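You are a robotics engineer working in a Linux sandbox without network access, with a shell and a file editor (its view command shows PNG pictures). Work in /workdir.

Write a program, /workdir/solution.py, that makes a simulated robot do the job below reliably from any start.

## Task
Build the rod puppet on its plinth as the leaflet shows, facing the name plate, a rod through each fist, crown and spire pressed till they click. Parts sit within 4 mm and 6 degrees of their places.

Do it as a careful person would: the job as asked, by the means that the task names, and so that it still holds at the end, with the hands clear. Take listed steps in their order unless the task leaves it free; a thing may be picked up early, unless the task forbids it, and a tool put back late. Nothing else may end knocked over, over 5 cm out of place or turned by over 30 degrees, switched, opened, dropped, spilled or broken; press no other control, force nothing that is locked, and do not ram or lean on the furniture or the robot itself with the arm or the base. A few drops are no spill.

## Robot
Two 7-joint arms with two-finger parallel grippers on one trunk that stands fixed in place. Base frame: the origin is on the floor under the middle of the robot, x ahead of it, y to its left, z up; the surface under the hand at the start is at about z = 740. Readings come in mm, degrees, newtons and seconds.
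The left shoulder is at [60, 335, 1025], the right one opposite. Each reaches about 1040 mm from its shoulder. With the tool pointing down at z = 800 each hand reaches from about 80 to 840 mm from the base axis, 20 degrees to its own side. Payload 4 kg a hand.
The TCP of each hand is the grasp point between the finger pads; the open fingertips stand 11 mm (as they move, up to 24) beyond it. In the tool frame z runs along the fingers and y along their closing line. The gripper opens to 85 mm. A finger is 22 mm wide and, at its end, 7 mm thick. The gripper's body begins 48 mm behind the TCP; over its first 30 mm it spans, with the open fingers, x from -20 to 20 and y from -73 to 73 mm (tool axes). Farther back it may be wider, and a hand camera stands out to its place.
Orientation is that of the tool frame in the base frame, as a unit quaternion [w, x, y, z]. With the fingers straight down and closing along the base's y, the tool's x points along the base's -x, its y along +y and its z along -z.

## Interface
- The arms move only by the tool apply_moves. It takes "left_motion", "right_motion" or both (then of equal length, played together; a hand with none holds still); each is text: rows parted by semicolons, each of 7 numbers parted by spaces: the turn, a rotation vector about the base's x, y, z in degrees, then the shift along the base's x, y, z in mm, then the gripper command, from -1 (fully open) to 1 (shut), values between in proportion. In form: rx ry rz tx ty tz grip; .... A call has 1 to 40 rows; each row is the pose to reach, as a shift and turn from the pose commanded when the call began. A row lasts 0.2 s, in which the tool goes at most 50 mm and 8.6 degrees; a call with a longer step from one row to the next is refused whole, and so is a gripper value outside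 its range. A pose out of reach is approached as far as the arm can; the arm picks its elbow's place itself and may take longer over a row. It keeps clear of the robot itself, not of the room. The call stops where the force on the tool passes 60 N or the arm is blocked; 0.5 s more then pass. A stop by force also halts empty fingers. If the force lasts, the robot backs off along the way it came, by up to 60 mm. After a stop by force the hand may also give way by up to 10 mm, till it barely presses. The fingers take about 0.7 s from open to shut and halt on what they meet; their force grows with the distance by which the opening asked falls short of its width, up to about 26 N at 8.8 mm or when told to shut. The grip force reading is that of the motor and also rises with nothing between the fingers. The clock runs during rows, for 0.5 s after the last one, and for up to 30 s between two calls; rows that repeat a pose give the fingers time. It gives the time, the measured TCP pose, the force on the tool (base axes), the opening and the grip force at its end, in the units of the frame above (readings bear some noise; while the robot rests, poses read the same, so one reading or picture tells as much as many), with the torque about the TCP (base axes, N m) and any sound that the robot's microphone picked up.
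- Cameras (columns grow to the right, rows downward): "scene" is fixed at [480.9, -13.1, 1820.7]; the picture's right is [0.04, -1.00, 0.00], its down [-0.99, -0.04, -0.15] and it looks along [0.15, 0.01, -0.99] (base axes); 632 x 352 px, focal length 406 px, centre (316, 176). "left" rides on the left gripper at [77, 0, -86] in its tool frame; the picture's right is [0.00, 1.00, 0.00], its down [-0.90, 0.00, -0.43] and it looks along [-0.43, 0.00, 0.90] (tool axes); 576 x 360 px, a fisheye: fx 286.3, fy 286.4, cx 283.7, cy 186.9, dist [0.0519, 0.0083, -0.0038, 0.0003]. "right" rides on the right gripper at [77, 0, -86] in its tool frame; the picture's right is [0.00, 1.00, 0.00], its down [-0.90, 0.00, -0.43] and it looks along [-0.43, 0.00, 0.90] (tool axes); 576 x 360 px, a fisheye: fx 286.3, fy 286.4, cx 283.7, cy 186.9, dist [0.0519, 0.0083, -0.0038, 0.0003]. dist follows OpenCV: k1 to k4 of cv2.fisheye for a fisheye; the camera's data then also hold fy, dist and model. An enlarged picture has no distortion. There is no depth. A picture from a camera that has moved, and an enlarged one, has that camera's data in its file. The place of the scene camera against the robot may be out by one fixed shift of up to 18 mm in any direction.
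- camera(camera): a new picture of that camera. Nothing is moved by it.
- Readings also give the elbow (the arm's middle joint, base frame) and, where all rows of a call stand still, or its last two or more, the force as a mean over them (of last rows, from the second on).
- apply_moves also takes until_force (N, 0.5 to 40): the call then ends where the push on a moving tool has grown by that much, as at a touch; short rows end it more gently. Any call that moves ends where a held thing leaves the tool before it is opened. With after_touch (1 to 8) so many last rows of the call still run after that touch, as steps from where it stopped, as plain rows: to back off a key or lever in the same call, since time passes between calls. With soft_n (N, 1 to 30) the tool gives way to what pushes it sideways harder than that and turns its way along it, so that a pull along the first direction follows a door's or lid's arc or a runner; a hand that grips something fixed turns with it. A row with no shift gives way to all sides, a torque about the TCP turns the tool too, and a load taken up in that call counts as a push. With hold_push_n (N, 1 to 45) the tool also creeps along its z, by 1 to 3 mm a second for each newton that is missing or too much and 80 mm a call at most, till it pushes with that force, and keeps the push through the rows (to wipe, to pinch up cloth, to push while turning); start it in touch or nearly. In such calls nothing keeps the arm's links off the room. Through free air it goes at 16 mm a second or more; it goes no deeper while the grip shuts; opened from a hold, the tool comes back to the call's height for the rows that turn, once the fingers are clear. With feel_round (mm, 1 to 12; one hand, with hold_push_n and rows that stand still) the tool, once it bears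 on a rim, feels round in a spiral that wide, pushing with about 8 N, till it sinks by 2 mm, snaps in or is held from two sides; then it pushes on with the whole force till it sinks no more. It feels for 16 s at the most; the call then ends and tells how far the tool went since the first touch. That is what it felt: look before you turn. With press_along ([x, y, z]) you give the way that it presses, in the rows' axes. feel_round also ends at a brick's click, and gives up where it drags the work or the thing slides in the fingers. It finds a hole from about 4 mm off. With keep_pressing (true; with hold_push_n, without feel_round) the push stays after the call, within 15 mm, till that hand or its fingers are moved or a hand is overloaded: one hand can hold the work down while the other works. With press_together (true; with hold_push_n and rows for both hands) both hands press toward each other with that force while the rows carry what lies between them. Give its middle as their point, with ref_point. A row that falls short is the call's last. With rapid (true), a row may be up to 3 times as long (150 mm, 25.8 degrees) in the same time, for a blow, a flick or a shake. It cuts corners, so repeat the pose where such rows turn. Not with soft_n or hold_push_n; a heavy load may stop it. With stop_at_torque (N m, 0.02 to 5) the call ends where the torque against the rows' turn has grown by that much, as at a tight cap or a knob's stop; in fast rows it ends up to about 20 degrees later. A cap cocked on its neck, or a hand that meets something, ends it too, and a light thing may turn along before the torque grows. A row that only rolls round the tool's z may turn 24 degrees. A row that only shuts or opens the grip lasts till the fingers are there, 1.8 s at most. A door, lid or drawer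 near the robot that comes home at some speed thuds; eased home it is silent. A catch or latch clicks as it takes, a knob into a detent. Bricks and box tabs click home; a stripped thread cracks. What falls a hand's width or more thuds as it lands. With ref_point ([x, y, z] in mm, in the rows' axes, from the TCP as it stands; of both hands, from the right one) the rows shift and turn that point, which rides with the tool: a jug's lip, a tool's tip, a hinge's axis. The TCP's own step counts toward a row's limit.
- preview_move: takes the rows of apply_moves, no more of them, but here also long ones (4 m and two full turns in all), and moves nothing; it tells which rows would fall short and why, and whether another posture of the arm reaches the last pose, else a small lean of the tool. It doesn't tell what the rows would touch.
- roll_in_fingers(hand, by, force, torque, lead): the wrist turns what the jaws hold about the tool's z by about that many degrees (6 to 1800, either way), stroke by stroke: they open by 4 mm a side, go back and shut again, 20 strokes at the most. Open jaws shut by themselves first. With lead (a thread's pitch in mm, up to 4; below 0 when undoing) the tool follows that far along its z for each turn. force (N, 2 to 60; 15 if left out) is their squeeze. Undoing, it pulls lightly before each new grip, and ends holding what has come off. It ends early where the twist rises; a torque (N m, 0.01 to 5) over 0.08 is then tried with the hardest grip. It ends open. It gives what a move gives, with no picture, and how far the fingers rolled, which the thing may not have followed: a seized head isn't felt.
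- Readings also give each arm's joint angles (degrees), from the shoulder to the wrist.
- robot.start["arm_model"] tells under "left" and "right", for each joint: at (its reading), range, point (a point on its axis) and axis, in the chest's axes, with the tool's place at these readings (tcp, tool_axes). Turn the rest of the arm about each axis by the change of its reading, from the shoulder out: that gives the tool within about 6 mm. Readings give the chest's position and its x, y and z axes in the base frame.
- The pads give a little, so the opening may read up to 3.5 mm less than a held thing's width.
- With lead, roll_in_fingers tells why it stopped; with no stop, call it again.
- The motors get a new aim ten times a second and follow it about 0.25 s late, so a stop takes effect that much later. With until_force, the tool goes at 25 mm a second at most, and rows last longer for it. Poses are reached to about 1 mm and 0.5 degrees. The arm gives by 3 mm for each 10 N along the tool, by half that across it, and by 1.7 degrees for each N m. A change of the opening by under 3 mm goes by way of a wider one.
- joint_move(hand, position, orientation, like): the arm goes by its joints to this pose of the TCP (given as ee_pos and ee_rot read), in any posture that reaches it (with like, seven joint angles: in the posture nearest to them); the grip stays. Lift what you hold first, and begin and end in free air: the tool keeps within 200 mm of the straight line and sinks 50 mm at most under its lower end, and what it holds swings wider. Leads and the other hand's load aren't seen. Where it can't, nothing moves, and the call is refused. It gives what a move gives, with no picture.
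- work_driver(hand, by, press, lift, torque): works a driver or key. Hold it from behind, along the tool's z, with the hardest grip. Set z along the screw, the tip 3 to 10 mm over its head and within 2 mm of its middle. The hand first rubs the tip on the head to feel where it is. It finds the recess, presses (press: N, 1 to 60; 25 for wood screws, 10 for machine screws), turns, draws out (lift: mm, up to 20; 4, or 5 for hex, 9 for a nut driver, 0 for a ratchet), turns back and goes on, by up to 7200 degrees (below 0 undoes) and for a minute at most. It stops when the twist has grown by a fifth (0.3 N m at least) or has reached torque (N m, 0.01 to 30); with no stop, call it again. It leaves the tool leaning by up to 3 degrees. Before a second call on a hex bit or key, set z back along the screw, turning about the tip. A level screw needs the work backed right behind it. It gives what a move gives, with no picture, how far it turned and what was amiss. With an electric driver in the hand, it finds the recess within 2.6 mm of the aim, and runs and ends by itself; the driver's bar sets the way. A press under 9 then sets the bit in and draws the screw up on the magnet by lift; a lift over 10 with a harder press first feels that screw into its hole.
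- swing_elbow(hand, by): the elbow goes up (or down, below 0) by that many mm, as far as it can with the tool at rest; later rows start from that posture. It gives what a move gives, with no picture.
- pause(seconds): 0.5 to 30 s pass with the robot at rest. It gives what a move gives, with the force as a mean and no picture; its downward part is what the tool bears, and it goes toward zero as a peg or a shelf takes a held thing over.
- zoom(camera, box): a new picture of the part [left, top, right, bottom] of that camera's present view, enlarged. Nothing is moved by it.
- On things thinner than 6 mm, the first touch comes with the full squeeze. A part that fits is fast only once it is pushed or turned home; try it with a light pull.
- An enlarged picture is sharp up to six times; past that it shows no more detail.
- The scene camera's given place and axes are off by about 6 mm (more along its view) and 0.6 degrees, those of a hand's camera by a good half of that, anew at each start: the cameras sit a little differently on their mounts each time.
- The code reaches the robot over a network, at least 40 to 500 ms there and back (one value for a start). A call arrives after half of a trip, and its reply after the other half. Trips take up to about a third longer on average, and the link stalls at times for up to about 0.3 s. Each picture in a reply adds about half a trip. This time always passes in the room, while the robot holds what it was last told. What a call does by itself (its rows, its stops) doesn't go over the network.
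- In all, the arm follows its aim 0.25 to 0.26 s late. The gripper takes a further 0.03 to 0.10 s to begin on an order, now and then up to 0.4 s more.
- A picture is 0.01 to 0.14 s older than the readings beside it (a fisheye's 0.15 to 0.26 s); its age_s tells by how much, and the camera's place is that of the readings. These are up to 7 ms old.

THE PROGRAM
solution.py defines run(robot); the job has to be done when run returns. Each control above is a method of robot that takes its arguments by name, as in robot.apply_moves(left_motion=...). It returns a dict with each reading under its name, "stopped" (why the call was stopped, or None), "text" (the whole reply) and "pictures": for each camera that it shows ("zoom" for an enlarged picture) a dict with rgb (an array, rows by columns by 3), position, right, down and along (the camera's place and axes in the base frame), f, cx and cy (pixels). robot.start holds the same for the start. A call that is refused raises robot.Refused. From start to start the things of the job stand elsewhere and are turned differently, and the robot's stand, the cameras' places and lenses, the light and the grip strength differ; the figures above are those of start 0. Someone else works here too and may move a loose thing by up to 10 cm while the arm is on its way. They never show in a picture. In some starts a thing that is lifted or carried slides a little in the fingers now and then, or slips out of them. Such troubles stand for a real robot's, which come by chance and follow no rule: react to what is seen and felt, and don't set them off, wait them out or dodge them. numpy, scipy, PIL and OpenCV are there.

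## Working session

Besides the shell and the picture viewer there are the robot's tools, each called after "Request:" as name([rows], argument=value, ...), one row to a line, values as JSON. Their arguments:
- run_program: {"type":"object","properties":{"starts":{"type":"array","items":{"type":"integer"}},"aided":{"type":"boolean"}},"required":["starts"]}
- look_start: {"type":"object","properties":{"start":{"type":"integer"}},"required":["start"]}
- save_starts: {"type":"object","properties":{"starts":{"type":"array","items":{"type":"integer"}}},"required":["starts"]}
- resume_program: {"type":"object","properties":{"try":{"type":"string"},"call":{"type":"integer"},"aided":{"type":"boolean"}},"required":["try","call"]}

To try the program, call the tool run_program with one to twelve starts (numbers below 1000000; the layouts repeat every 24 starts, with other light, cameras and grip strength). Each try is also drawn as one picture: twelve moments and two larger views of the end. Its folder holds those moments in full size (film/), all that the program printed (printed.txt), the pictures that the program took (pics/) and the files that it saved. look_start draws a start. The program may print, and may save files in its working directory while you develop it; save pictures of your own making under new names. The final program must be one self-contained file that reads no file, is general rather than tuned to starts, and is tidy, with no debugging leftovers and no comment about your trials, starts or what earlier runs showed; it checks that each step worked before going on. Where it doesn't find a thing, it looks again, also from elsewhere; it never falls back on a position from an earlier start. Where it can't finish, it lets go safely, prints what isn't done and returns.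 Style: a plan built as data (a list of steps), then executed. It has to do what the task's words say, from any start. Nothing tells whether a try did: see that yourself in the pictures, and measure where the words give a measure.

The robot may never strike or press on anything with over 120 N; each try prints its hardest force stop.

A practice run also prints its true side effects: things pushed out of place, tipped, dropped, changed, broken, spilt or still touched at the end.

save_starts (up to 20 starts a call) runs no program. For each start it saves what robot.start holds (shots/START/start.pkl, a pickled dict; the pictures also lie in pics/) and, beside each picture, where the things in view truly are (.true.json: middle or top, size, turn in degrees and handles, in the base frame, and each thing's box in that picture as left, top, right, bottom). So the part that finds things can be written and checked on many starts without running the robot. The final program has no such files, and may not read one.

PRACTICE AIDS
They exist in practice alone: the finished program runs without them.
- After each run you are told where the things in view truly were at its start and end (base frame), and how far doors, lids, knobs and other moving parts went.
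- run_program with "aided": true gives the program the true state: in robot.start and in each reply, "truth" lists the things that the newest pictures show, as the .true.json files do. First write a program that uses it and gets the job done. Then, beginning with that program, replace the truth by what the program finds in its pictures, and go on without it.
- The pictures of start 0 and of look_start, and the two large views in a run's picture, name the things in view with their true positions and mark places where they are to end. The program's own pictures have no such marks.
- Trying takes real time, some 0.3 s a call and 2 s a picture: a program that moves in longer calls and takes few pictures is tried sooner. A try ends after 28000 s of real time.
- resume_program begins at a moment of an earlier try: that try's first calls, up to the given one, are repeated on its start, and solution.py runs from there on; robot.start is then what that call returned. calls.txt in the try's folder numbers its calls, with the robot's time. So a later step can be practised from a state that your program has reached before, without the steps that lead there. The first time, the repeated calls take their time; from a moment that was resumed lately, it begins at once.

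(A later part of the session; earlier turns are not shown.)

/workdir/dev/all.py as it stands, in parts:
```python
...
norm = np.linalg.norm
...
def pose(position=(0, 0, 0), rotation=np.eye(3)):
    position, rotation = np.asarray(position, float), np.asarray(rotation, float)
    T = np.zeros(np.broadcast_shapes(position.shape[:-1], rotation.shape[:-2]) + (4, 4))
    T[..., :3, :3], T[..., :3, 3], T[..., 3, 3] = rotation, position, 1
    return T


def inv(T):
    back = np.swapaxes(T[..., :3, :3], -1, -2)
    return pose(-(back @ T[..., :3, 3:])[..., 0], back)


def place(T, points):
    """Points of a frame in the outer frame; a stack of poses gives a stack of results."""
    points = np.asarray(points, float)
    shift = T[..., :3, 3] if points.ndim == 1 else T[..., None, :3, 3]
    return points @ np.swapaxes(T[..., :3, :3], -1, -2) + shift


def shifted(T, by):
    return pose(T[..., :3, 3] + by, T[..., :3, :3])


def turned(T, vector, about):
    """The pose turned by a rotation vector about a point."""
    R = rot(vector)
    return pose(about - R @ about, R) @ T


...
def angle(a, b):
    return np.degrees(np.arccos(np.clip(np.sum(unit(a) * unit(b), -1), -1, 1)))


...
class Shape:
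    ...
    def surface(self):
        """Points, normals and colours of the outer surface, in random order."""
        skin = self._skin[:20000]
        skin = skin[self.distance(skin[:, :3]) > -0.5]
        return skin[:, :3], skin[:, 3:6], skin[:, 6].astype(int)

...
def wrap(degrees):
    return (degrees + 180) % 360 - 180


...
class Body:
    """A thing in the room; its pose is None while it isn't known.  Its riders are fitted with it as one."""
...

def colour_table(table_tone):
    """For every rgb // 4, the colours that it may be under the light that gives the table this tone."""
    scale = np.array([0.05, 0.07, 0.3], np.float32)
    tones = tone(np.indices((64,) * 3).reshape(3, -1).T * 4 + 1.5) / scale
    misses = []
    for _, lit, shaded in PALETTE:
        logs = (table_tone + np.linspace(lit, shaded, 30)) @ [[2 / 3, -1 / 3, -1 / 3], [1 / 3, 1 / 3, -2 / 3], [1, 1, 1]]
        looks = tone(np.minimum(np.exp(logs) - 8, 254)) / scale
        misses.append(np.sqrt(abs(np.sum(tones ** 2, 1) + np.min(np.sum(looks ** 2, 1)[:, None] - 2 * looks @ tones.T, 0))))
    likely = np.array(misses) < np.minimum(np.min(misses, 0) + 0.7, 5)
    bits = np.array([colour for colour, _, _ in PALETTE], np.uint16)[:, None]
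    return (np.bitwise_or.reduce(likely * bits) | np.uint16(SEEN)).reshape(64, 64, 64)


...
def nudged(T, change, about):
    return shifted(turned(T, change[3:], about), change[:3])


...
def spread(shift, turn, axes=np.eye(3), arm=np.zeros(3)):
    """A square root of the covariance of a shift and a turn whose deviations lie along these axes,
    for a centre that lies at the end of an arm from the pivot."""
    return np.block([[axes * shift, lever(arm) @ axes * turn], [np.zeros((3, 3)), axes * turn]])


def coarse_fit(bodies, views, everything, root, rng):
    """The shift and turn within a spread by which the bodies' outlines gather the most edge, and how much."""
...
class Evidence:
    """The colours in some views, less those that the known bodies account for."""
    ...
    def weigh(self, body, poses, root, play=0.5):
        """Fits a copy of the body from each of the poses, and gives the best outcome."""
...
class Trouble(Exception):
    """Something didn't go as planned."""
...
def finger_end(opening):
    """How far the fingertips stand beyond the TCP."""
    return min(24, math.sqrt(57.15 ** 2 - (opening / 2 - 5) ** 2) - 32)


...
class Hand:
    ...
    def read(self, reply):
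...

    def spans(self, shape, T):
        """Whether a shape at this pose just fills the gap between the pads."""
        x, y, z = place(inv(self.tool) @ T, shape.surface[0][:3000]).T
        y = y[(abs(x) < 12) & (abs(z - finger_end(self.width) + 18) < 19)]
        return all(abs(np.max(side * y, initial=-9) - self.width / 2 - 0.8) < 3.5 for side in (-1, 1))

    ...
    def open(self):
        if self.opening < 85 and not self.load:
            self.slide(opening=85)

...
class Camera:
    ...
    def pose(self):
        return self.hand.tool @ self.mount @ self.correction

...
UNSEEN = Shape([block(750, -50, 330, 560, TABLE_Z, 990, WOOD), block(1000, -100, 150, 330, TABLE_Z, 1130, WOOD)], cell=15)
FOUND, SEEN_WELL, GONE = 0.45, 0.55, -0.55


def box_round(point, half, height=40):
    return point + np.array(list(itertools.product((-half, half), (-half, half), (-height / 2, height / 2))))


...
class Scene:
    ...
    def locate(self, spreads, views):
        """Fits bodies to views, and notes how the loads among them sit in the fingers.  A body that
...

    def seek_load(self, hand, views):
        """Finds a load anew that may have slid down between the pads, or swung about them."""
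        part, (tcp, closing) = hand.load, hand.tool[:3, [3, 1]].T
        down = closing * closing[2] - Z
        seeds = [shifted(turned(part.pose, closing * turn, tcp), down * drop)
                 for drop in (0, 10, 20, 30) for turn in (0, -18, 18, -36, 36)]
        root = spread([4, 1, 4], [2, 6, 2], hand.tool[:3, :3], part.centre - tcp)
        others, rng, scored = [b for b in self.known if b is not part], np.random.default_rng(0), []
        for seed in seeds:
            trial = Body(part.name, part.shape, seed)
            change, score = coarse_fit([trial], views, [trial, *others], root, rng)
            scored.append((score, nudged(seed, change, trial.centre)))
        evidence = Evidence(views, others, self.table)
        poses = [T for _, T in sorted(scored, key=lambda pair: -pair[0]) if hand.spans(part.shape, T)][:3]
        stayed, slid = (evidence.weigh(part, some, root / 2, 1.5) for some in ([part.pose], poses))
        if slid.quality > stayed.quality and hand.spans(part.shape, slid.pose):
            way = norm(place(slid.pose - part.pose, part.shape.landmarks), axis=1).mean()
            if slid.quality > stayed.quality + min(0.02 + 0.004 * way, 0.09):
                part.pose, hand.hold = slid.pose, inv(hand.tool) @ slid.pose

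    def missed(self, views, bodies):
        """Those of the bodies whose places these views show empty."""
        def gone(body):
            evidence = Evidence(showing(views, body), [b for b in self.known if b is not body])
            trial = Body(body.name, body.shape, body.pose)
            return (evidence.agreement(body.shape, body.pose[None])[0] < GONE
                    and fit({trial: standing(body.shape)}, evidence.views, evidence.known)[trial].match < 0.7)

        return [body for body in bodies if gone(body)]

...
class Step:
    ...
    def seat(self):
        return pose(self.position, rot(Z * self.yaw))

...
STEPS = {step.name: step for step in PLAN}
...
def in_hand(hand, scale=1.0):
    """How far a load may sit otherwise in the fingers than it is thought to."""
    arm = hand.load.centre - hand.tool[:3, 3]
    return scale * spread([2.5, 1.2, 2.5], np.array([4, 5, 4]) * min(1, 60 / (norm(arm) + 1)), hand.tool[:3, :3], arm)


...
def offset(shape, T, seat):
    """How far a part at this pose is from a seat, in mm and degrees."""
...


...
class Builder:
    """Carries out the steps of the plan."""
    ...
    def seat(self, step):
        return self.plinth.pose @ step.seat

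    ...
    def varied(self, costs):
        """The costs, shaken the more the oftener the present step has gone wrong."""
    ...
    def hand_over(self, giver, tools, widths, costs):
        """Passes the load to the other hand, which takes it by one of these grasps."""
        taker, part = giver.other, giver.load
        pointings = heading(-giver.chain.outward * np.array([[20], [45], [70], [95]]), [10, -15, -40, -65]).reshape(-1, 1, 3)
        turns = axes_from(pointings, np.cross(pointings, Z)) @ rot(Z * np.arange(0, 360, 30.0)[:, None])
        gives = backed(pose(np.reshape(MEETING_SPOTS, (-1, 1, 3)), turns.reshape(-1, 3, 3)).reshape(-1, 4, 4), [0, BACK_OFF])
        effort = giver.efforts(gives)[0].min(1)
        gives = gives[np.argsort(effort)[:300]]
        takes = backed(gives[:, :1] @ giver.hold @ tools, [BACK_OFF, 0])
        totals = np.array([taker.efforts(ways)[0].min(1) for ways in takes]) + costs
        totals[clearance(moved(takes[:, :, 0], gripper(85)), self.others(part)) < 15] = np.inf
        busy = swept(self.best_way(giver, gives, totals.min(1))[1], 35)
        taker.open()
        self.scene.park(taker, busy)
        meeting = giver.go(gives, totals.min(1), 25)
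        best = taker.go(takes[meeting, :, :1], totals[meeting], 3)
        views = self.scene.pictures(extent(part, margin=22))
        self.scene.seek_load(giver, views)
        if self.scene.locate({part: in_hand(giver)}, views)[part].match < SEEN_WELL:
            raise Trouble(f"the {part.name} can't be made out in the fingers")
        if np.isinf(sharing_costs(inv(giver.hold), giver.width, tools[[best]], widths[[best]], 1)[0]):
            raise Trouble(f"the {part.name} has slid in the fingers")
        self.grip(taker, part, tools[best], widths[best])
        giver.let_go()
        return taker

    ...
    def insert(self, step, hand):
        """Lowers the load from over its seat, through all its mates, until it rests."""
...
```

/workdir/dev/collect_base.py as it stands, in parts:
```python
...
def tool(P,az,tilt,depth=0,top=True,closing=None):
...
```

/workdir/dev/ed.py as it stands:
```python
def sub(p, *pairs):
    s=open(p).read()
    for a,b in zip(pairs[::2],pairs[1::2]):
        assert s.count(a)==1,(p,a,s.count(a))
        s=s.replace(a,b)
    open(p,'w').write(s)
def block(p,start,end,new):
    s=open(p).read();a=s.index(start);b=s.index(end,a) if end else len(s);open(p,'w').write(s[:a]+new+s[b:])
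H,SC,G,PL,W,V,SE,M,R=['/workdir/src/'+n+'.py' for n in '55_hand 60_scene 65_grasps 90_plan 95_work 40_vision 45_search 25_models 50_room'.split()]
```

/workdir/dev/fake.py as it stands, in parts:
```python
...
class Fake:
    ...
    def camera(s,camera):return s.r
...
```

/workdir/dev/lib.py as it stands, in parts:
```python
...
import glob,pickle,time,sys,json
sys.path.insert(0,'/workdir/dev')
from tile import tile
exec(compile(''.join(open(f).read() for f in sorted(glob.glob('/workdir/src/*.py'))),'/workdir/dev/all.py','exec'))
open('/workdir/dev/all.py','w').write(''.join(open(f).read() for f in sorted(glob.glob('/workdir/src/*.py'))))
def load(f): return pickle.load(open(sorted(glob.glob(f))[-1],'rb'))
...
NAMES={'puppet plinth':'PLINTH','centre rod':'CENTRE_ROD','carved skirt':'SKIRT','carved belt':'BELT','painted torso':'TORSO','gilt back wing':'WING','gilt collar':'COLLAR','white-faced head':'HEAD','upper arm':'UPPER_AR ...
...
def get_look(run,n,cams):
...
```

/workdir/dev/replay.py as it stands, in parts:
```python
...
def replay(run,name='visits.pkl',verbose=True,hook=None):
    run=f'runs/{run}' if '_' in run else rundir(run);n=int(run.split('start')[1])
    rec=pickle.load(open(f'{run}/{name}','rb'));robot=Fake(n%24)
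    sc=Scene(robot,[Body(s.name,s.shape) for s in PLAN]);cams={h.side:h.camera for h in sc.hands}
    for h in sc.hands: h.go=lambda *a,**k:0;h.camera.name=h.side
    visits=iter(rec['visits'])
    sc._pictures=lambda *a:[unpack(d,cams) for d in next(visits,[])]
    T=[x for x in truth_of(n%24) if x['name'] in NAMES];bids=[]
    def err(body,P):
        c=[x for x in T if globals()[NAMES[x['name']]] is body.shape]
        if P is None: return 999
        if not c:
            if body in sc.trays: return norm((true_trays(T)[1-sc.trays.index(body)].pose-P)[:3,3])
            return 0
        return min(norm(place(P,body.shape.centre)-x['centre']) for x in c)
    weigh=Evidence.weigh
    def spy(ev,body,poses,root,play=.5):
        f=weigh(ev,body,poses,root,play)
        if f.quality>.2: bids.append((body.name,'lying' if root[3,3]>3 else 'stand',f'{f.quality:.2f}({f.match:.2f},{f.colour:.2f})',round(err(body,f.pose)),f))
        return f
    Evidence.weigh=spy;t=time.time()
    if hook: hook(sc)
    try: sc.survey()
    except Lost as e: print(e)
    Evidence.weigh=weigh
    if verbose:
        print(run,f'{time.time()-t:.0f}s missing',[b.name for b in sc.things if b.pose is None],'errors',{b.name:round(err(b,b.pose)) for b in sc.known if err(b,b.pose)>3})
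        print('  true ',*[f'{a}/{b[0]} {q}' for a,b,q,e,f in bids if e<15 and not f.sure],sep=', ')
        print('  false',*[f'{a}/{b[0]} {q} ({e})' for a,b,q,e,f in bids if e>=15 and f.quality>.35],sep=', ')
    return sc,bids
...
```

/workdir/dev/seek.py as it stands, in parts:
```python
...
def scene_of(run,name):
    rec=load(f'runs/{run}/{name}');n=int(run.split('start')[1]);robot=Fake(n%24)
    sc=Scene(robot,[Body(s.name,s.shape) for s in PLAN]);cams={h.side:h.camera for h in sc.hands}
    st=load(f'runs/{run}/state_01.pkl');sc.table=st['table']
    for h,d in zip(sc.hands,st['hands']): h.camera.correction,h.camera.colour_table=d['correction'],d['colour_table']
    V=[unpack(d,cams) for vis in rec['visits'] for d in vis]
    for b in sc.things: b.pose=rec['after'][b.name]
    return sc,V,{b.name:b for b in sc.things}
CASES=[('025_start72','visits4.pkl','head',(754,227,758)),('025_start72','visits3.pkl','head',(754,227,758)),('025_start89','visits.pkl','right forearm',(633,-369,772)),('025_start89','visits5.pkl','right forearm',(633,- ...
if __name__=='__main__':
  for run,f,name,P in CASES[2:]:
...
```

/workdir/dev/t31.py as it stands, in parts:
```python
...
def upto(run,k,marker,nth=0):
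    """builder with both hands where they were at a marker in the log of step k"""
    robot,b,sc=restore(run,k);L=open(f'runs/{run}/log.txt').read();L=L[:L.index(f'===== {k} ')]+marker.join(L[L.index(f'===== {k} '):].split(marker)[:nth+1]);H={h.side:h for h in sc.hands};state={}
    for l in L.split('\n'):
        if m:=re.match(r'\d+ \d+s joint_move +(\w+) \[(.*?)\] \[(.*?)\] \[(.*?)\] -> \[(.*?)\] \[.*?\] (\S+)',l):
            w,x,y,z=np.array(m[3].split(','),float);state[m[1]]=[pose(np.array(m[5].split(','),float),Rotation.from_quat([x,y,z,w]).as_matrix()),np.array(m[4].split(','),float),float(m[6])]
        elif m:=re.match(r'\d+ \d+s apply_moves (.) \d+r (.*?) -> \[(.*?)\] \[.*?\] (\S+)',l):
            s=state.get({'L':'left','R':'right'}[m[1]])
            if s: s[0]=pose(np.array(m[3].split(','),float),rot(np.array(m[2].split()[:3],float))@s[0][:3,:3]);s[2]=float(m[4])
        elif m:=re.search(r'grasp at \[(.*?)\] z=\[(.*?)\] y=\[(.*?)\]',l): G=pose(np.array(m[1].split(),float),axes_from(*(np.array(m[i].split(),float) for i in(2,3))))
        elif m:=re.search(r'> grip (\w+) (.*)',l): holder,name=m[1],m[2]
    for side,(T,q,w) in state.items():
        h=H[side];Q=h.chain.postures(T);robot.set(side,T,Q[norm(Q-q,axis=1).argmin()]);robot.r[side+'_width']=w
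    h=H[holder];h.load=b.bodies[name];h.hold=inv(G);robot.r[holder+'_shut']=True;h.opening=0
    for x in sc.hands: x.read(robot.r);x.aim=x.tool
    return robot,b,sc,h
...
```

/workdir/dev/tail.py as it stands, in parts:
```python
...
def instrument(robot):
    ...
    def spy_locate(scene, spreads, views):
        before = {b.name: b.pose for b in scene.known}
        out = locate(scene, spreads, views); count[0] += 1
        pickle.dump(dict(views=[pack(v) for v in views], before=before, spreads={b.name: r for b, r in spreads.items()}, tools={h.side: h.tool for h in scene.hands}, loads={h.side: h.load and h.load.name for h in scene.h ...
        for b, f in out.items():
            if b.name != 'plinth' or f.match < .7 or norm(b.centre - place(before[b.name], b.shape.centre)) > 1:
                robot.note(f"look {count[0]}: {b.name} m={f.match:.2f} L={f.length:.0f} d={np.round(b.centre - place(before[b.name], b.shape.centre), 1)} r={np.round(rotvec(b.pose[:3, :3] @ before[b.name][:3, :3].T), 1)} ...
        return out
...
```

```bash
cd /workdir; grep -H -e "slipped" -e "SLID" runs/02[1-5]*/log.txt | sed 's#runs/##; s#/log.txt:   \# # #' | cut -c1-120; for d in runs/02[1-5]*; do echo -n "$(basename $d):$(grep -c '> grip' $d/log.txt) "; done; echo; grep -H "left the\|leaves the\|no longer" runs/02[1-5]*/log.txt | cut -c1-330 | head
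```

```text
021_start25 SLID [-1.  -1.2 -0.4] 0 deg
021_start27 SLID [ 0.8 -0.6  0.8] 2 deg
021_start27 SLID [0.3 0.5 1.8] 2 deg
021_start27 SLID [-0.2 -1.   1.5] 1 deg
021_start29 SLID [ 0.4  1.3 -0.5] 3 deg
021_start29 SLID [-1.1  1.9  1.7] 1 deg
021_start29 SLID [ 0.7 -0.7 -0.7] 1 deg
021_start29 SLID [0.8 0.9 0.8] 3 deg
021_start29 SLID [-0.6 -2.8 -2.1] 2 deg
021_start33 SLID [ 0.4 -0.4  0.6] 1 deg
021_start33 SLID [ 0.5 -1.   0.3] 0 deg
021_start33 SLID [  2.4  -0.7 -17.1] 2 deg
021_start33 SLID [ 2.9 -6.3  8.4] 4 deg
021_start33 SLID [ 0.3 -0.7  0.1] 2 deg
021_start33 SLID [ 0.2 -0.3  0.7] 0 deg
021_start41 SLID [-0.3  0.3 -0.5] 1 deg
021_start41 SLID [-0.2  0.5  0.2] 1 deg
021_start44 SLID [-0.4  1.1  0.4] 1 deg
021_start44 SLID [ -1.3   1.9 -30. ] 17 deg
025_start72 SLID [1.5 0.7 4.5] 6 deg
025_start72 SLID [-0.1 -0.6 -0.7] 7 deg
025_start78 SLID [ 1.5 -0.7 -0.6] 3 deg
025_start78 SLID [ 0.1 -1.5  0.3] 1 deg
025_start78 SLID [ 1.1 -0.4  0.2] 2 deg
025_start81 SLID [-0.3  0.4  1.1] 2 deg
025_start89 SLID [-1.  -2.2 -1.5] 6 deg
025_start89 SLID [0.8 0.6 5.2] 13 deg
025_start89 SLID [ 0.4 -1.4 -0.1] 1 deg
025_start89 SLID [0.  1.3 0.8] 1 deg
025_start89 SLID [-1.6 -0.3 -0.9] 2 deg
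025_start89 SLID [-0.1 -1.6  0.7] 2 deg
025_start91 SLID [ 1.4  0.  -0.4] 1 deg
025_start91 SLID [-0.4  0.5 -0.3] 1 deg
025_start91 SLID [-0.2  0.4  0.9] 1 deg
025_start91 SLID [-0.1  0.1 -0.3] 6 deg
025_start94 SLID [ 0.6  0.7 -0. ] 0 deg
025_start94 SLID [ 1.5 -1.4  0.1] 1 deg
025_start94 SLID [ 0.2 -0.6 -0.3] 1 deg
025_start94 SLID [ 1.8 -0.7  0.2] 3 deg
021_start25:8 021_start27:25 021_start29:24 021_start33:24 021_start41:6 021_start44:4 022_start33:2 023_start48:0 023_start52:0 023_start54:0 023_start55:0 023_start58:0 023_start60:0 023_start61:0 024_start62:0 024_start63:0 024_start64:0 024_start66:0 024_start67:0 024_start69:0 024_start70:0 025_start72:15 025_start78:16 025_start81:18 025_start89:20 025_start91:16 025_start94:18 
runs/021_start27/log.txt:577 1166s apply_moves R 12r 0.0 0.0 0.0 0.0 0.0 65.0 1.0 -> [664.3, -263.3, 854.6] [0.8, -0.2, 0.5] 0.2 {'stopped': 'stopped in row 11 (right hand): the held thing left the tool; the commanded pose is now the measured one', 'stopped in row 11 (right hand)': 'the held thing left the tool; the commanded po
```

```bash
cd /workdir; dev/log.sh 025_start72 12-12 190 | head -70; grep -h "slip" runs/02*/printed.txt
```

```text
===== 12 head call 792 sim 1550 real 1719 cpu 364 mem 453
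793 1555s mv R 2r 0 0 0 0 0 0 -1 -> [663.3,-8.6,992.1] [0.2,0.4,0.1] 85.3 
> pickings head
> watch right
look 68: head m=0.85 L=724 d=[-0.8 0 1.2] r=[-0.3 0.1 -0.5] E=[0.8 0.7 1 ] yaw-1 tilt 0/0
grasp at [0 -4 46] z=[-0 0.87 -0.5 ] y=[1 -0 0] w=39.2; world z=[0.84 -0.22 -0.5 ]
> grip left head
804 1578s mv L 5r -0.3 0.1 -0.5 20.3 -4.6 -11.4 -0.2 -> [754.8,133.5,826.3] [1,0.5,-0.9] 49.2 
805 1581s mv L 8r 0 0 0 26.8 -6.9 -16.2 -0.2 5 -> [782.1,126.4,811.7] [0.3,-0.2,-0.1] 49.2 
806 1582s mv L 6r 0 0 0 6.7 -1.4 -4.5 -0.2 5 -> [790,126.1,807.4] [-0.5,-0.3,-0.3] 49.2 
807 1584s mv L 2r 0 0 0 0 0 0 1 -> [789.5,125.9,807.8] [-0.1,-0.8,0.7] 38.2 
808 1587s mv L 12r 0 0 0 0 0 65 1 -> [789.1,125.7,872] [-0.6,-0.8,-0.3] 38.2 
> fit_part head left
> watch right
> enter head left centre rod
look 69: head m=0.83 L=1132 d=[0.8 0.3 1.3] r=[-1.1 1.5 1 ] E=[1.8 -0.8 1.9] yaw0 tilt 2/1
look 69: centre rod m=0.90 L=114 d=[0.6 1.9 0.1] r=[-0.9 0.3 -0 ] E=[2.2 3.4 -0.5] tilt 1/0
look 69: plinth m=0.82 L=531 d=[-0.5 1.1 -0 ] r=[-0 -0 0] E=[1.2 2.7 -0.6] yaw0 tilt 0/0
doubt 2.27
818 1609s mv L 11r 1.3 -1.3 -1.1 0.3 3.5 -27 1 4 -> [753.2,-90.1,1026] [-0.4,0.4,0.3] 38.2 
look 70: head m=0.82 L=1116 d=[-0.2 0.4 0.3] r=[0.2 0.3 0.2] E=[1.6 -0.1 2.1] yaw+0 tilt 1/1
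look 70: centre rod m=0.68 L=114 d=[-0.3 -1.8 -0.1] r=[0.9 -0.2 -0 ] E=[1.4 2.7 -0.8] tilt 0/0
doubt 1.93
> watch right
look 71: head m=0.79 L=2345 d=[0.5 0.9 -0.6] r=[0.2 0.1 0.4] E=[1.9 1.1 1.4] yaw+0 tilt 1/1
look 71: centre rod m=0.75 L=233 d=[-0.7 -1.5 0.1] r=[0.7 -0.4 0.1] E=[0.6 1.3 -0.5] tilt 1/0
look 71: plinth m=0.89 L=1530 d=[-0.5 -1.2 0.2] r=[-0 0 -0.1] E=[0.7 1.6 -0.4] yaw0 tilt 0/0
doubt 0.23
833 1634s mv L 6r -0.5 -0.7 -0.3 -3.4 -6.2 -6.8 1 4 -> [749,-96.1,1019.9] [0.6,-0.3,-0.6] 38.2 
834 1636s mv L 5r -0.2 0 -0.3 0.3 0 -3.4 1 4 -> [749.4,-95.7,1016.1] [-0.1,-0.4,0] 38.2 
836 1641s mv L 16r -0.2 0 0 0.1 -0.2 -8 1 4 -> [749.8,-95.7,1008.1] [-0.5,0.6,0.6] 38.2 
837 1642s mv L 3r 0.3 0.2 0.1 0.3 1 -6 1 4 -> [749.9,-94.5,1002] [-0.5,-0.1,0.2] 38.2 
> settle head left
838 1646s mv L 17r 0.2 0.2 0.2 0 -0.2 -10.9 1 4 -> [750.1,-95.3,997.4] [-0.1,1,0.1] 38.2 TOUCH 14
look 72: head m=0.81 L=1145 d=[-0.8 0.6 0.1] r=[0.2 0.4 0.3] E=[1.2 1.1 2 ] yaw+1 tilt 1/1
look 72: centre rod m=0.49 L=102 d=[-5 -2.7 -0.2] r=[1.4 -2.5 -0.3] E=[-4.9 -2.5 -0.5] tilt 3/0
look 72: plinth m=0.96 L=963 d=[0.8 -0.8 0.3] r=[-0 0 -0.1] E=[1.5 0.8 -0 ] yaw0 tilt 0/0
!! sight Lost the centre rod can't be made out
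845 1658s mv L 13r 0 0 0 0 0 55.7 1 10 -> [750.4,-93.7,1052.5] [0.4,0.4,-1] 38.2 
surveyed; missing: []
> fit_part head left
> watch right
> enter head left centre rod
SLID [-0.1 -0.6 -0.7] 7 deg
look 73: head m=0.82 L=1117 d=[-0.4 -0.1 -0.1] r=[-0.3 0.7 2.3] E=[0.9 1.2 0.8] yaw+0 tilt 6/6
look 73: centre rod m=0.37 L=148 d=[3.8 -2.6 0.2] r=[1.2 1.9 1.2] E=[-0.9 -5.5 -1.3] tilt 3/0
!! sight Lost the centre rod can't be made out
899 1776s mv L 2r 0 0 0 0 0 0 1 10 -> [751.2,-95.3,1052.1] [-0.1,-0.6,-0.3] 38 
surveyed; missing: ['head']
910 1804s mv L 2r 0 0 0 0 0 0 -1 -> [609.5,195.6,1034.4] [0,-0.2,0.7] 85.1 
surveyed; missing: ['head']
> pickings head
!! pickings Lost the head wasn't found
surveyed; missing: ['head']
> pickings head
!! pickings Lost the head wasn't found
===== end call 1008 sim 2013 real 2259 cpu 466 mem 453
left forearm: the left forearm slipped out of the fingers
head: the head slipped out of the fingers
```

```bash
cd /workdir; mkdir -p /tmp/rp; ls -d runs/02[345]* runs/021* | xargs -n1 basename > /tmp/rp/list; python3 -c "import sys;sys.path.insert(0,'dev');import lib"; cp -r src /tmp/rp/src; sed "s#/workdir/src/#/tmp/rp/src/#; /^open(/d" dev/lib.py > /tmp/rp/lib.py; cp dev/{fake,replay,tile}.py /tmp/rp/; sed -i "s#sys.path.insert(0,'/workdir/dev')##" /tmp/rp/lib.py; (cat /tmp/rp/list | xargs -P1 -I{} sh -c "python3 /tmp/rp/replay.py {} > /tmp/rp/{}.txt 2>&1" > /dev/null 2>&1 &) ; sed -n 60,120p dev/lib.py | cut -c1-260; grep -n "look 5[0-9]" runs/025_start89/log.txt | grep -v plinth | cut -c1-170
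```

```text
    return V,cams,[Body(n,globals()[NAMES[n]],T) for n,T in d['bodies']]
from scipy.optimize import least_squares
def triangulate(views,pix,x0=(800,0,800)):
    return least_squares(lambda P:np.concatenate([v.project(P)-np.array(p) for v,p in zip(views,pix)]),np.array(x0,float)).x
def true_trays(T):
    g=lambda n:[x for x in T if x['name']==n]
    r=g('centre rod')[0];R=rot(Z*r['yaw']);a=Body('body tray',BODY_TRAY,pose(np.r_[r['centre'][:2],740]-R@[85,42,0],R))
    h=g('hand rod');R=rot(Z*h[0]['yaw']);c=np.mean([x['centre'][:2] for x in h],0)
    return [a,Body('limb tray',LIMB_TRAY,pose(np.r_[c,740]-R@[-52.5,62,0],R))]

def label_image(c):
    col={BLUE:(0,90,255),WOOD:(255,170,110),RED:(255,0,0),GOLD:(255,255,0),GREEN:(0,200,0),WHITE:(255,255,255),BLACK:(20,20,20),BROWN:(120,50,0),CANE:(255,0,255)}
    im=np.zeros(c.shape+(3,));n=np.zeros(c.shape+(1,))
    for k,v in col.items(): m=c&k>0;im[m]+=v;n[m]+=1
    im=im/np.maximum(n,1);im[n[...,0]==0]=(0,255,255);im[c==0]=128;return im.astype('u1')
def rundir(s): return sorted(glob.glob(f'/workdir/runs/*_start{s}'))[-1]
SHAPES={**{s.name:s.shape for s in PLAN},'plinth':PLINTH,'leaflet':LEAFLET,'limb tray':LIMB_TRAY,'body tray':BODY_TRAY}
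def scene_cams(run):
    """cameras with colour tables from the recorded survey"""
    cams={n:Cam0(n) for n in('left','right')};V=[unpack(d,cams) for vs in pickle.load(open(run+'/visits.pkl','rb'))['visits'] for d in vs]
    for c in cams.values(): Camera.balance(c,V)
    return cams,V
def get_look(run,n,cams):
    d=pickle.load(open(f'{run}/looks/{n:03}.pkl','rb'))
    for v in d['views']: cams[v['camera']].correction=v['correction']
    V=[unpack(v,cams) for v in d['views']];B={k:Body(k,SHAPES[k],T) for k,T in d['before'].items()}
    return V,B,d
def rectify(view,T,u=X,v=Z,o=(0,0,0),box=(-50,50,-16,96),k=7,grid=10,body=None,gam=.8):
    """the view on a plane of a frame, with a mm grid"""
    a,b=np.meshgrid(np.arange(box[0],box[1],1/k),np.arange(box[3],box[2],-1/k));P=place(T,(np.array(o)+a[...,None]*u+b[...,None]*v).reshape(-1,3))
    im=cv2.remap((255*(view.rgb/255.)**gam).astype('u1'),view.project(P).reshape(*a.shape,2).astype('f4'),None,cv2.INTER_CUBIC);g=im.copy()
    for x in range(-300,300,grid):
        c=int((x-box[0])*k);cv2.line(g,(c,0),(c,9999),(255,255,255),1);cv2.putText(im,str(x),(c+2,12),0,.4,(255,0,255))
        c=int((box[3]-x)*k);cv2.line(g,(0,c),(9999,c),(255,255,255),1);cv2.putText(im,str(x),(2,c-2),0,.4,(255,0,255))
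    im=cv2.addWeighted(im,.75,g,.25,0)
    if body is not None:
        P=outline(body,view,[body])[0];e=place(inv(T),view.eye)-o;P=place(inv(T),P)-o;n=np.cross(u,v);P=e+(P-e)*((e@n)/((e-P)@n))[:,None]
        for x,y in zip((P@u-box[0])*k,(box[3]-P@v)*k): cv2.circle(im,(int(x*16),int(y*16)),16,(0,255,255),-1,cv2.LINE_AA,4)
    return im
1183:   # look 50: right upper arm m=0.85 L=653 d=[-0.   0.2 -1.2] r=[ 1.5 -1.1  0.6] E=[-0.8 -0.4  0.4] yaw-0 tilt 2/3
1184:   # look 50: torso m=0.83 L=690 d=[ 1.  -0.6  0. ] r=[-0.3 -0.2  0.8] E=[-1.3 -0.7  0.4] yaw-0 tilt 0/0
1198:   # look 51: left forearm m=0.92 L=433 d=[-0.1 -0.6 -0.5] r=[-0.3 -2.1  0.3] E=[0.6 0.3 1.4] yaw+0 tilt 3/3
1223:   # look 52: left forearm m=0.51 L=594 d=[ 0.5  0.2 -1.6] r=[-1.1  0.7  2.2] E=[-2.5 -4.9  1. ] yaw+1 tilt 1/28
1224:   # look 52: left upper arm m=0.93 L=765 d=[-0.3  0.4  0.1] r=[0.1 0.1 1. ] E=[-1.3 -0.1  0.7] yaw-0 tilt 2/3
1311:   # look 53: left forearm m=0.58 L=467 d=[-1.1  0.3 -0.8] r=[0.9 2.9 0.1] E=[ 0.7 -2.9  3.1] yaw+9 tilt 33/15
1332:   # look 54: left forearm m=0.49 L=636 d=[ 0.5  1.4 -0.2] r=[ 5.9 -1.7 -0.8] E=[-1.2 -1.3  0.9] yaw-1 tilt 6/30
1333:   # look 54: left upper arm m=0.92 L=933 d=[0.1 0.3 0.2] r=[-0.3 -0.1  0.4] E=[-0.4  0.4  1.5] yaw+0 tilt 3/3
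1347:   # look 55: left forearm m=0.53 L=639 d=[ 0.2  0.1 -0.2] r=[ 3.  -1.3  0. ] E=[-0.4 -1.1  0.8] yaw-1 tilt 3/24
1348:   # look 55: left upper arm m=0.92 L=939 d=[0.3 0.4 0.3] r=[-0.  -0.1  0. ] E=[-0.3  0.5  1.5] yaw+0 tilt 3/3
1432:   # look 56: left forearm m=0.67 L=484 d=[-1.8 -0.5 -1.3] r=[ 2.5  5.2 -1.7] E=[ 1.1 -2.4  1.5] yaw+5 tilt 23/15
1454:   # look 57: left forearm m=0.72 L=811 d=[1.5 1.4 1.2] r=[ 8.4 -4.9 -0.4] E=[-0.4 -0.3  1.7] yaw-0 tilt 10/17
1455:   # look 57: left upper arm m=0.94 L=462 d=[0.2 1.1 0.2] r=[-0.  -0.2 -0.1] E=[-0.6  0.3  2. ] yaw+0 tilt 3/3
```

```bash
cd /workdir; cat > /tmp/e6.py <<'EOF'
import sys; sys.path.insert(0,'/workdir/dev')
from ed import *
sub(H,'''    def spans(self, shape, T):
        """Whether a shape at this pose just fills the gap between the pads."""
        x, y, z = place(inv(self.tool) @ T, shape.surface[0][:3000]).T
        y = y[(abs(x) < 12) & (abs(z - finger_end(self.width) + 18) < 19)]
        return''','''    def pinched(self, shape, T):
        """The points of a shape at this pose that lie between the pads, in the tool's frame."""
        points = place(inv(self.tool) @ T, shape.surface[0][:3000])
        return points[(abs(points[:, 0]) < 12) & (abs(points[:, 2] - finger_end(self.width) + 18) < 19)]

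    def spans(self, shape, T):
        """Whether a shape at this pose just fills the gap between the pads."""
        y = self.pinched(shape, T)[:, 1]
        return''')
block(SC,'    def seek_load(self','    def missed(self','''    def seek_load(self, hand, views):
        """Finds a load anew that may have slid down between the pads or swung about them, or else twisted."""
        part, axes, rng = hand.load, hand.tool[:3, :3], np.random.default_rng(0)
        others = [b for b in self.known if b is not part]
        evidence = Evidence(views, others, self.table)
        pivot = place(hand.tool, np.vstack([hand.pinched(part.shape, part.pose), 10 * Z]).mean(0))
        down = axes[:, 1] * axes[2, 1] - Z
        best = evidence.weigh(part, [part.pose], spread([2, 0.5, 2], [1, 3, 1], axes, part.centre - pivot), 1.5)
        for moves, shifts, turns in SLIPS:
            root, scored = spread(shifts, turns, axes, part.centre - pivot), []
            for drop, *turn in moves:
                trial = Body(part.name, part.shape, shifted(turned(part.pose, axes @ turn, pivot), down * drop))
                change, score = coarse_fit([trial], views, [trial, *others], root, rng)
                scored.append((score, nudged(trial.pose, change, trial.centre)))
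            poses = [T for _, T in sorted(scored, key=lambda pair: -pair[0]) if hand.spans(part.shape, T)][:3]
            slid = evidence.weigh(part, poses, root / 2, 1.5)
            if slid.quality > best.quality and hand.spans(part.shape, slid.pose):
                way = norm(place(slid.pose - part.pose, part.shape.landmarks), axis=1).mean()
                if slid.quality > best.quality + min(0.02 + 0.004 * way, 0.09):
                    best, part.pose, hand.hold = slid, slid.pose, inv(hand.tool) @ slid.pose
            if best.match > 0.76:
                return

''')
sub(SC,'''FOUND, SEEN_WELL, GONE = 0.45, 0.55, -0.55
''','''FOUND, SEEN_WELL, GONE = 0.45, 0.55, -0.55

# How a load may slip: drops, each with a turn about the tool's axes, and the spread of shift and turn round each.
SLIPS = [(list(itertools.product((0, 10, 20, 30), [0], (0, -18, 18, -36, 36), [0])), [4, 1, 4], [2, 6, 2]),
         (list(itertools.product([0], (0, -17, 17, -34, 34), [0], (0, -17, 17, -34, 34))), [2, 1.5, 2], [7, 7, 7])]
''')
EOF
python3 /tmp/e6.py; cat > dev/t38.py <<'EOF'
from fake import *
import re
def look_scene(run,n,cache={}):
    run='runs/'+run
    if run not in cache:
        robot=Fake(int(run.split('start')[1])%24);b=Builder(robot);st=load(f'{run}/state_01.pkl');b.scene.table=st['table'];b.scene.unseen.pose=None
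        for h,d in zip(b.hands,st['hands']): h.camera.colour_table=d['colour_table']
        cache[run]=b
    b=cache[run];sc=b.scene;cams={h.side:h.camera for h in sc.hands}
    V,B,d=get_look(run,n,cams)
    for x in sc.things: x.pose=d['before'].get(x.name);x.riders=()
    sc.built=[x for x in sc.parts if x.pose is not None and offset(x.shape,x.pose,b.seat(STEPS[x.name]))[0]<8 and x.name not in d['loads'].values()]
    L=open(f'{run}/log.txt').read();L=L[:L.index(f'look {n}:')]
    for h in sc.hands:
        h.tool=d['tools'][h.side];h.load=d['loads'][h.side] and b.bodies[d['loads'][h.side]]
        if h.load: h.hold=inv(h.tool)@h.load.pose;h.width=float(re.findall(rf'apply_moves {h.side[0].upper()} .*?\] \[.*?\] (\S+)',L)[-1])
    return b,V,d
def truth(d,x):
    near=[t for t in d['truth'] if globals().get(NAMES.get(t['name'],'')) is x.shape];t=min(near,key=lambda t:norm(x.centre-t['centre']))
    return f"E={np.round(x.centre-t['centre'],1)} tilt {angle(x.pose[:3,2],Z):.0f}/{t['tilt']} yaw {wrap(np.degrees(np.arctan2(x.pose[1,0],x.pose[0,0]))-t['yaw']):.0f}"
if __name__=='__main__':
  for run,n in [('025_start89',n) for n in (52,54,55,57)]+[('025_start89',int(sys.argv[1]))]:
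    b,V,d=look_scene(run,n);h=next(h for h in b.hands if h.load);t=time.time();print(n,truth(d,h.load),end=' -> ')
    b.scene.seek_load(h,V);f=b.scene.locate({h.load:in_hand(h)},V)[h.load];print(f'{f.match:.2f}',truth(d,h.load),f'{time.time()-t:.0f}s')
EOF
grep -n "can't be made out in" -B3 runs/025_start89/log.txt | grep look | cut -c1-150
```

```text
1105-   # look 45: right upper arm m=0.50 L=416 d=[ 1.  1. -0.] r=[-1.  -0.9 -0.7] E=[-1.1 -0.1 -0. ] yaw-1 tilt 90/89
```

```bash
cd /workdir; python3 dev/t38.py 45; python3 dev/v.py 025_start89 45 after; cat /tmp/rp/*.txt | cut -c1-260
```

```text
52 E=[-3.  -5.1  2.5] tilt 0/28 yaw -1 -> 0.82 E=[-1.1 -0.5  1. ] tilt 28/28 yaw 0 11s
54 E=[-1.6 -2.7  1.1] tilt 0/30 yaw 0 -> 0.78 E=[-0.2  0.3  1. ] tilt 30/30 yaw 0 9s
55 E=[-0.5 -1.1  1.1] tilt 0/24 yaw -1 -> 0.80 E=[0.4 0.5 0.9] tilt 24/24 yaw 0 9s
57 E=[-1.9 -1.7  0.6] tilt 0/17 yaw 0 -> 0.79 E=[ 0.1 -0.5  1.5] tilt 17/17 yaw -0 9s
45 E=[-2.1 -1.   0. ] tilt 90/89 yaw -3 -> 0.50 E=[-1.1 -0.1 -0. ] tilt 90/89 yaw -1 6s
runs/021_start25 82s missing [] errors {}
  true , limb tray/s 0.64(0.71,0.48), limb tray/s 0.64(0.71,0.49), limb tray/s 0.64(0.72,0.50), limb tray/s 0.64(0.72,0.49), left upper arm/l 0.63(0.67,0.55), crown/s 0.57(0.70,0.30), crown/s 0.57(0.71,0.30)
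  false
```

View /workdir/dev/t.png

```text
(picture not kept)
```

```bash
cd /workdir; pgrep -fa replay | head -3; cat /tmp/rp/*.txt | grep ^runs | cut -c1-200; python3 - <<'EOF'
import sys; sys.path.insert(0,'/workdir/dev')
from ed import *
sub(W,'''views)[part].match < SEEN_WELL:
            raise Trouble(f"the {part.name} can't be made out in the fingers")''','''views)[part].match < FOUND:
            raise Trouble(f"the {part.name} can't be made out in the fingers")''',
'''for ways in takes]) + costs
''','''for ways in takes]) + costs + self.varied(np.zeros((len(takes), 1)))
''')
EOF
grep -n "MISSED" runs/02[15]*/log.txt | cut -c1-200
```

```text
7006 xargs -P1 -I{} sh -c python3 /tmp/rp/replay.py {} > /tmp/rp/{}.txt 2>&1
7075 sh -c python3 /tmp/rp/replay.py 021_start41 > /tmp/rp/021_start41.txt 2>&1
runs/021_start25 82s missing [] errors {}
runs/021_start27 86s missing [] errors {}
runs/021_start29 68s missing [] errors {}
runs/021_start33 86s missing [] errors {}
runs/021_start33/log.txt:820:   # look 44: MISSED [('spire', 'E=[-0.1 -0.4  0.5] tilt 0/0')]
runs/025_start81/log.txt:862:   # look 43: MISSED [('spire', 'E=[-0.  -1.1  0.5] tilt 0/0')]
runs/025_start91/log.txt:168:   # look 5: MISSED [('skirt', 'E=[ 88.4 -10.4  -0.7] tilt 0/0')]
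```

```bash
cd /workdir; ls; ls dev src; wc -l src/*; cat /tmp/rp/*.txt | grep ^runs; ps aux | grep -c replay.py
```

```text
__pycache__
dev
pics
runs
shots
solution.py
src
start0
dev:
all.py
arms.py
base.py
build.sh
c1.py
c2.py
c3.py
collect_base.py
collect_survey.py
colour_feat.pkl
colour_rows.pkl
colour_views.pkl
common.py
dev.json
ed.py
exp1.py
exp1r.py
fake.py
found_15.pkl
found_17.pkl
found_19.pkl
g.py
grips.py
hist.py
kin_test.py
lib.py
log.sh
m0.png
m1.png
m1.py
m2.png
m2.py
m3.png
mont.py
ortho.py
par.sh
real.py
rect.py
refine.py
replay.py
routes.py
scatter.py
seek.py
show_parts.py
showpart.py
smoke.py
survey_poses.pkl
sv.py
sve.py
t.png
t.py
t1.py
t10.py
t11.py
t12.py
t13.py
t14.py
t15.py
t16.py
t17.py
t18.py
t19.py
t2.png
t2.py
t20.py
t21.py
t22.py
t23.py
t24.py
t25.py
t26.py
t27.py
t28.py
t29.py
t3.py
t30.py
t31.py
t32.py
t33.py
t34.py
t35.py
t36.py
t37.py
t38.py
t4.py
t5.py
t6.py
t7.py
t8.py
t9.py
t_12.png
t_15.png
t_17.png
t_19.png
tail.py
tile.py
v.py

src:
00_head.py
10_geom.py
20_shapes.py
25_models.py
30_kin.py
40_vision.py
45_search.py
50_room.py
55_hand.py
60_scene.py
65_grasps.py
90_plan.py
95_work.py
    21 src/00_head.py
    85 src/10_geom.py
   170 src/20_shapes.py
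   103 src/25_models.py
    81 src/30_kin.py
   377 src/40_vision.py
   199 src/45_search.py
    85 src/50_room.py
   307 src/55_hand.py
   276 src/60_scene.py
   190 src/65_grasps.py
    63 src/90_plan.py
   669 src/95_work.py
  2626 total
runs/021_start25 82s missing [] errors {}
runs/021_start27 86s missing [] errors {}
runs/021_start29 68s missing [] errors {}
runs/021_start33 86s missing [] errors {}
runs/021_start41 97s missing [] errors {}
4
```

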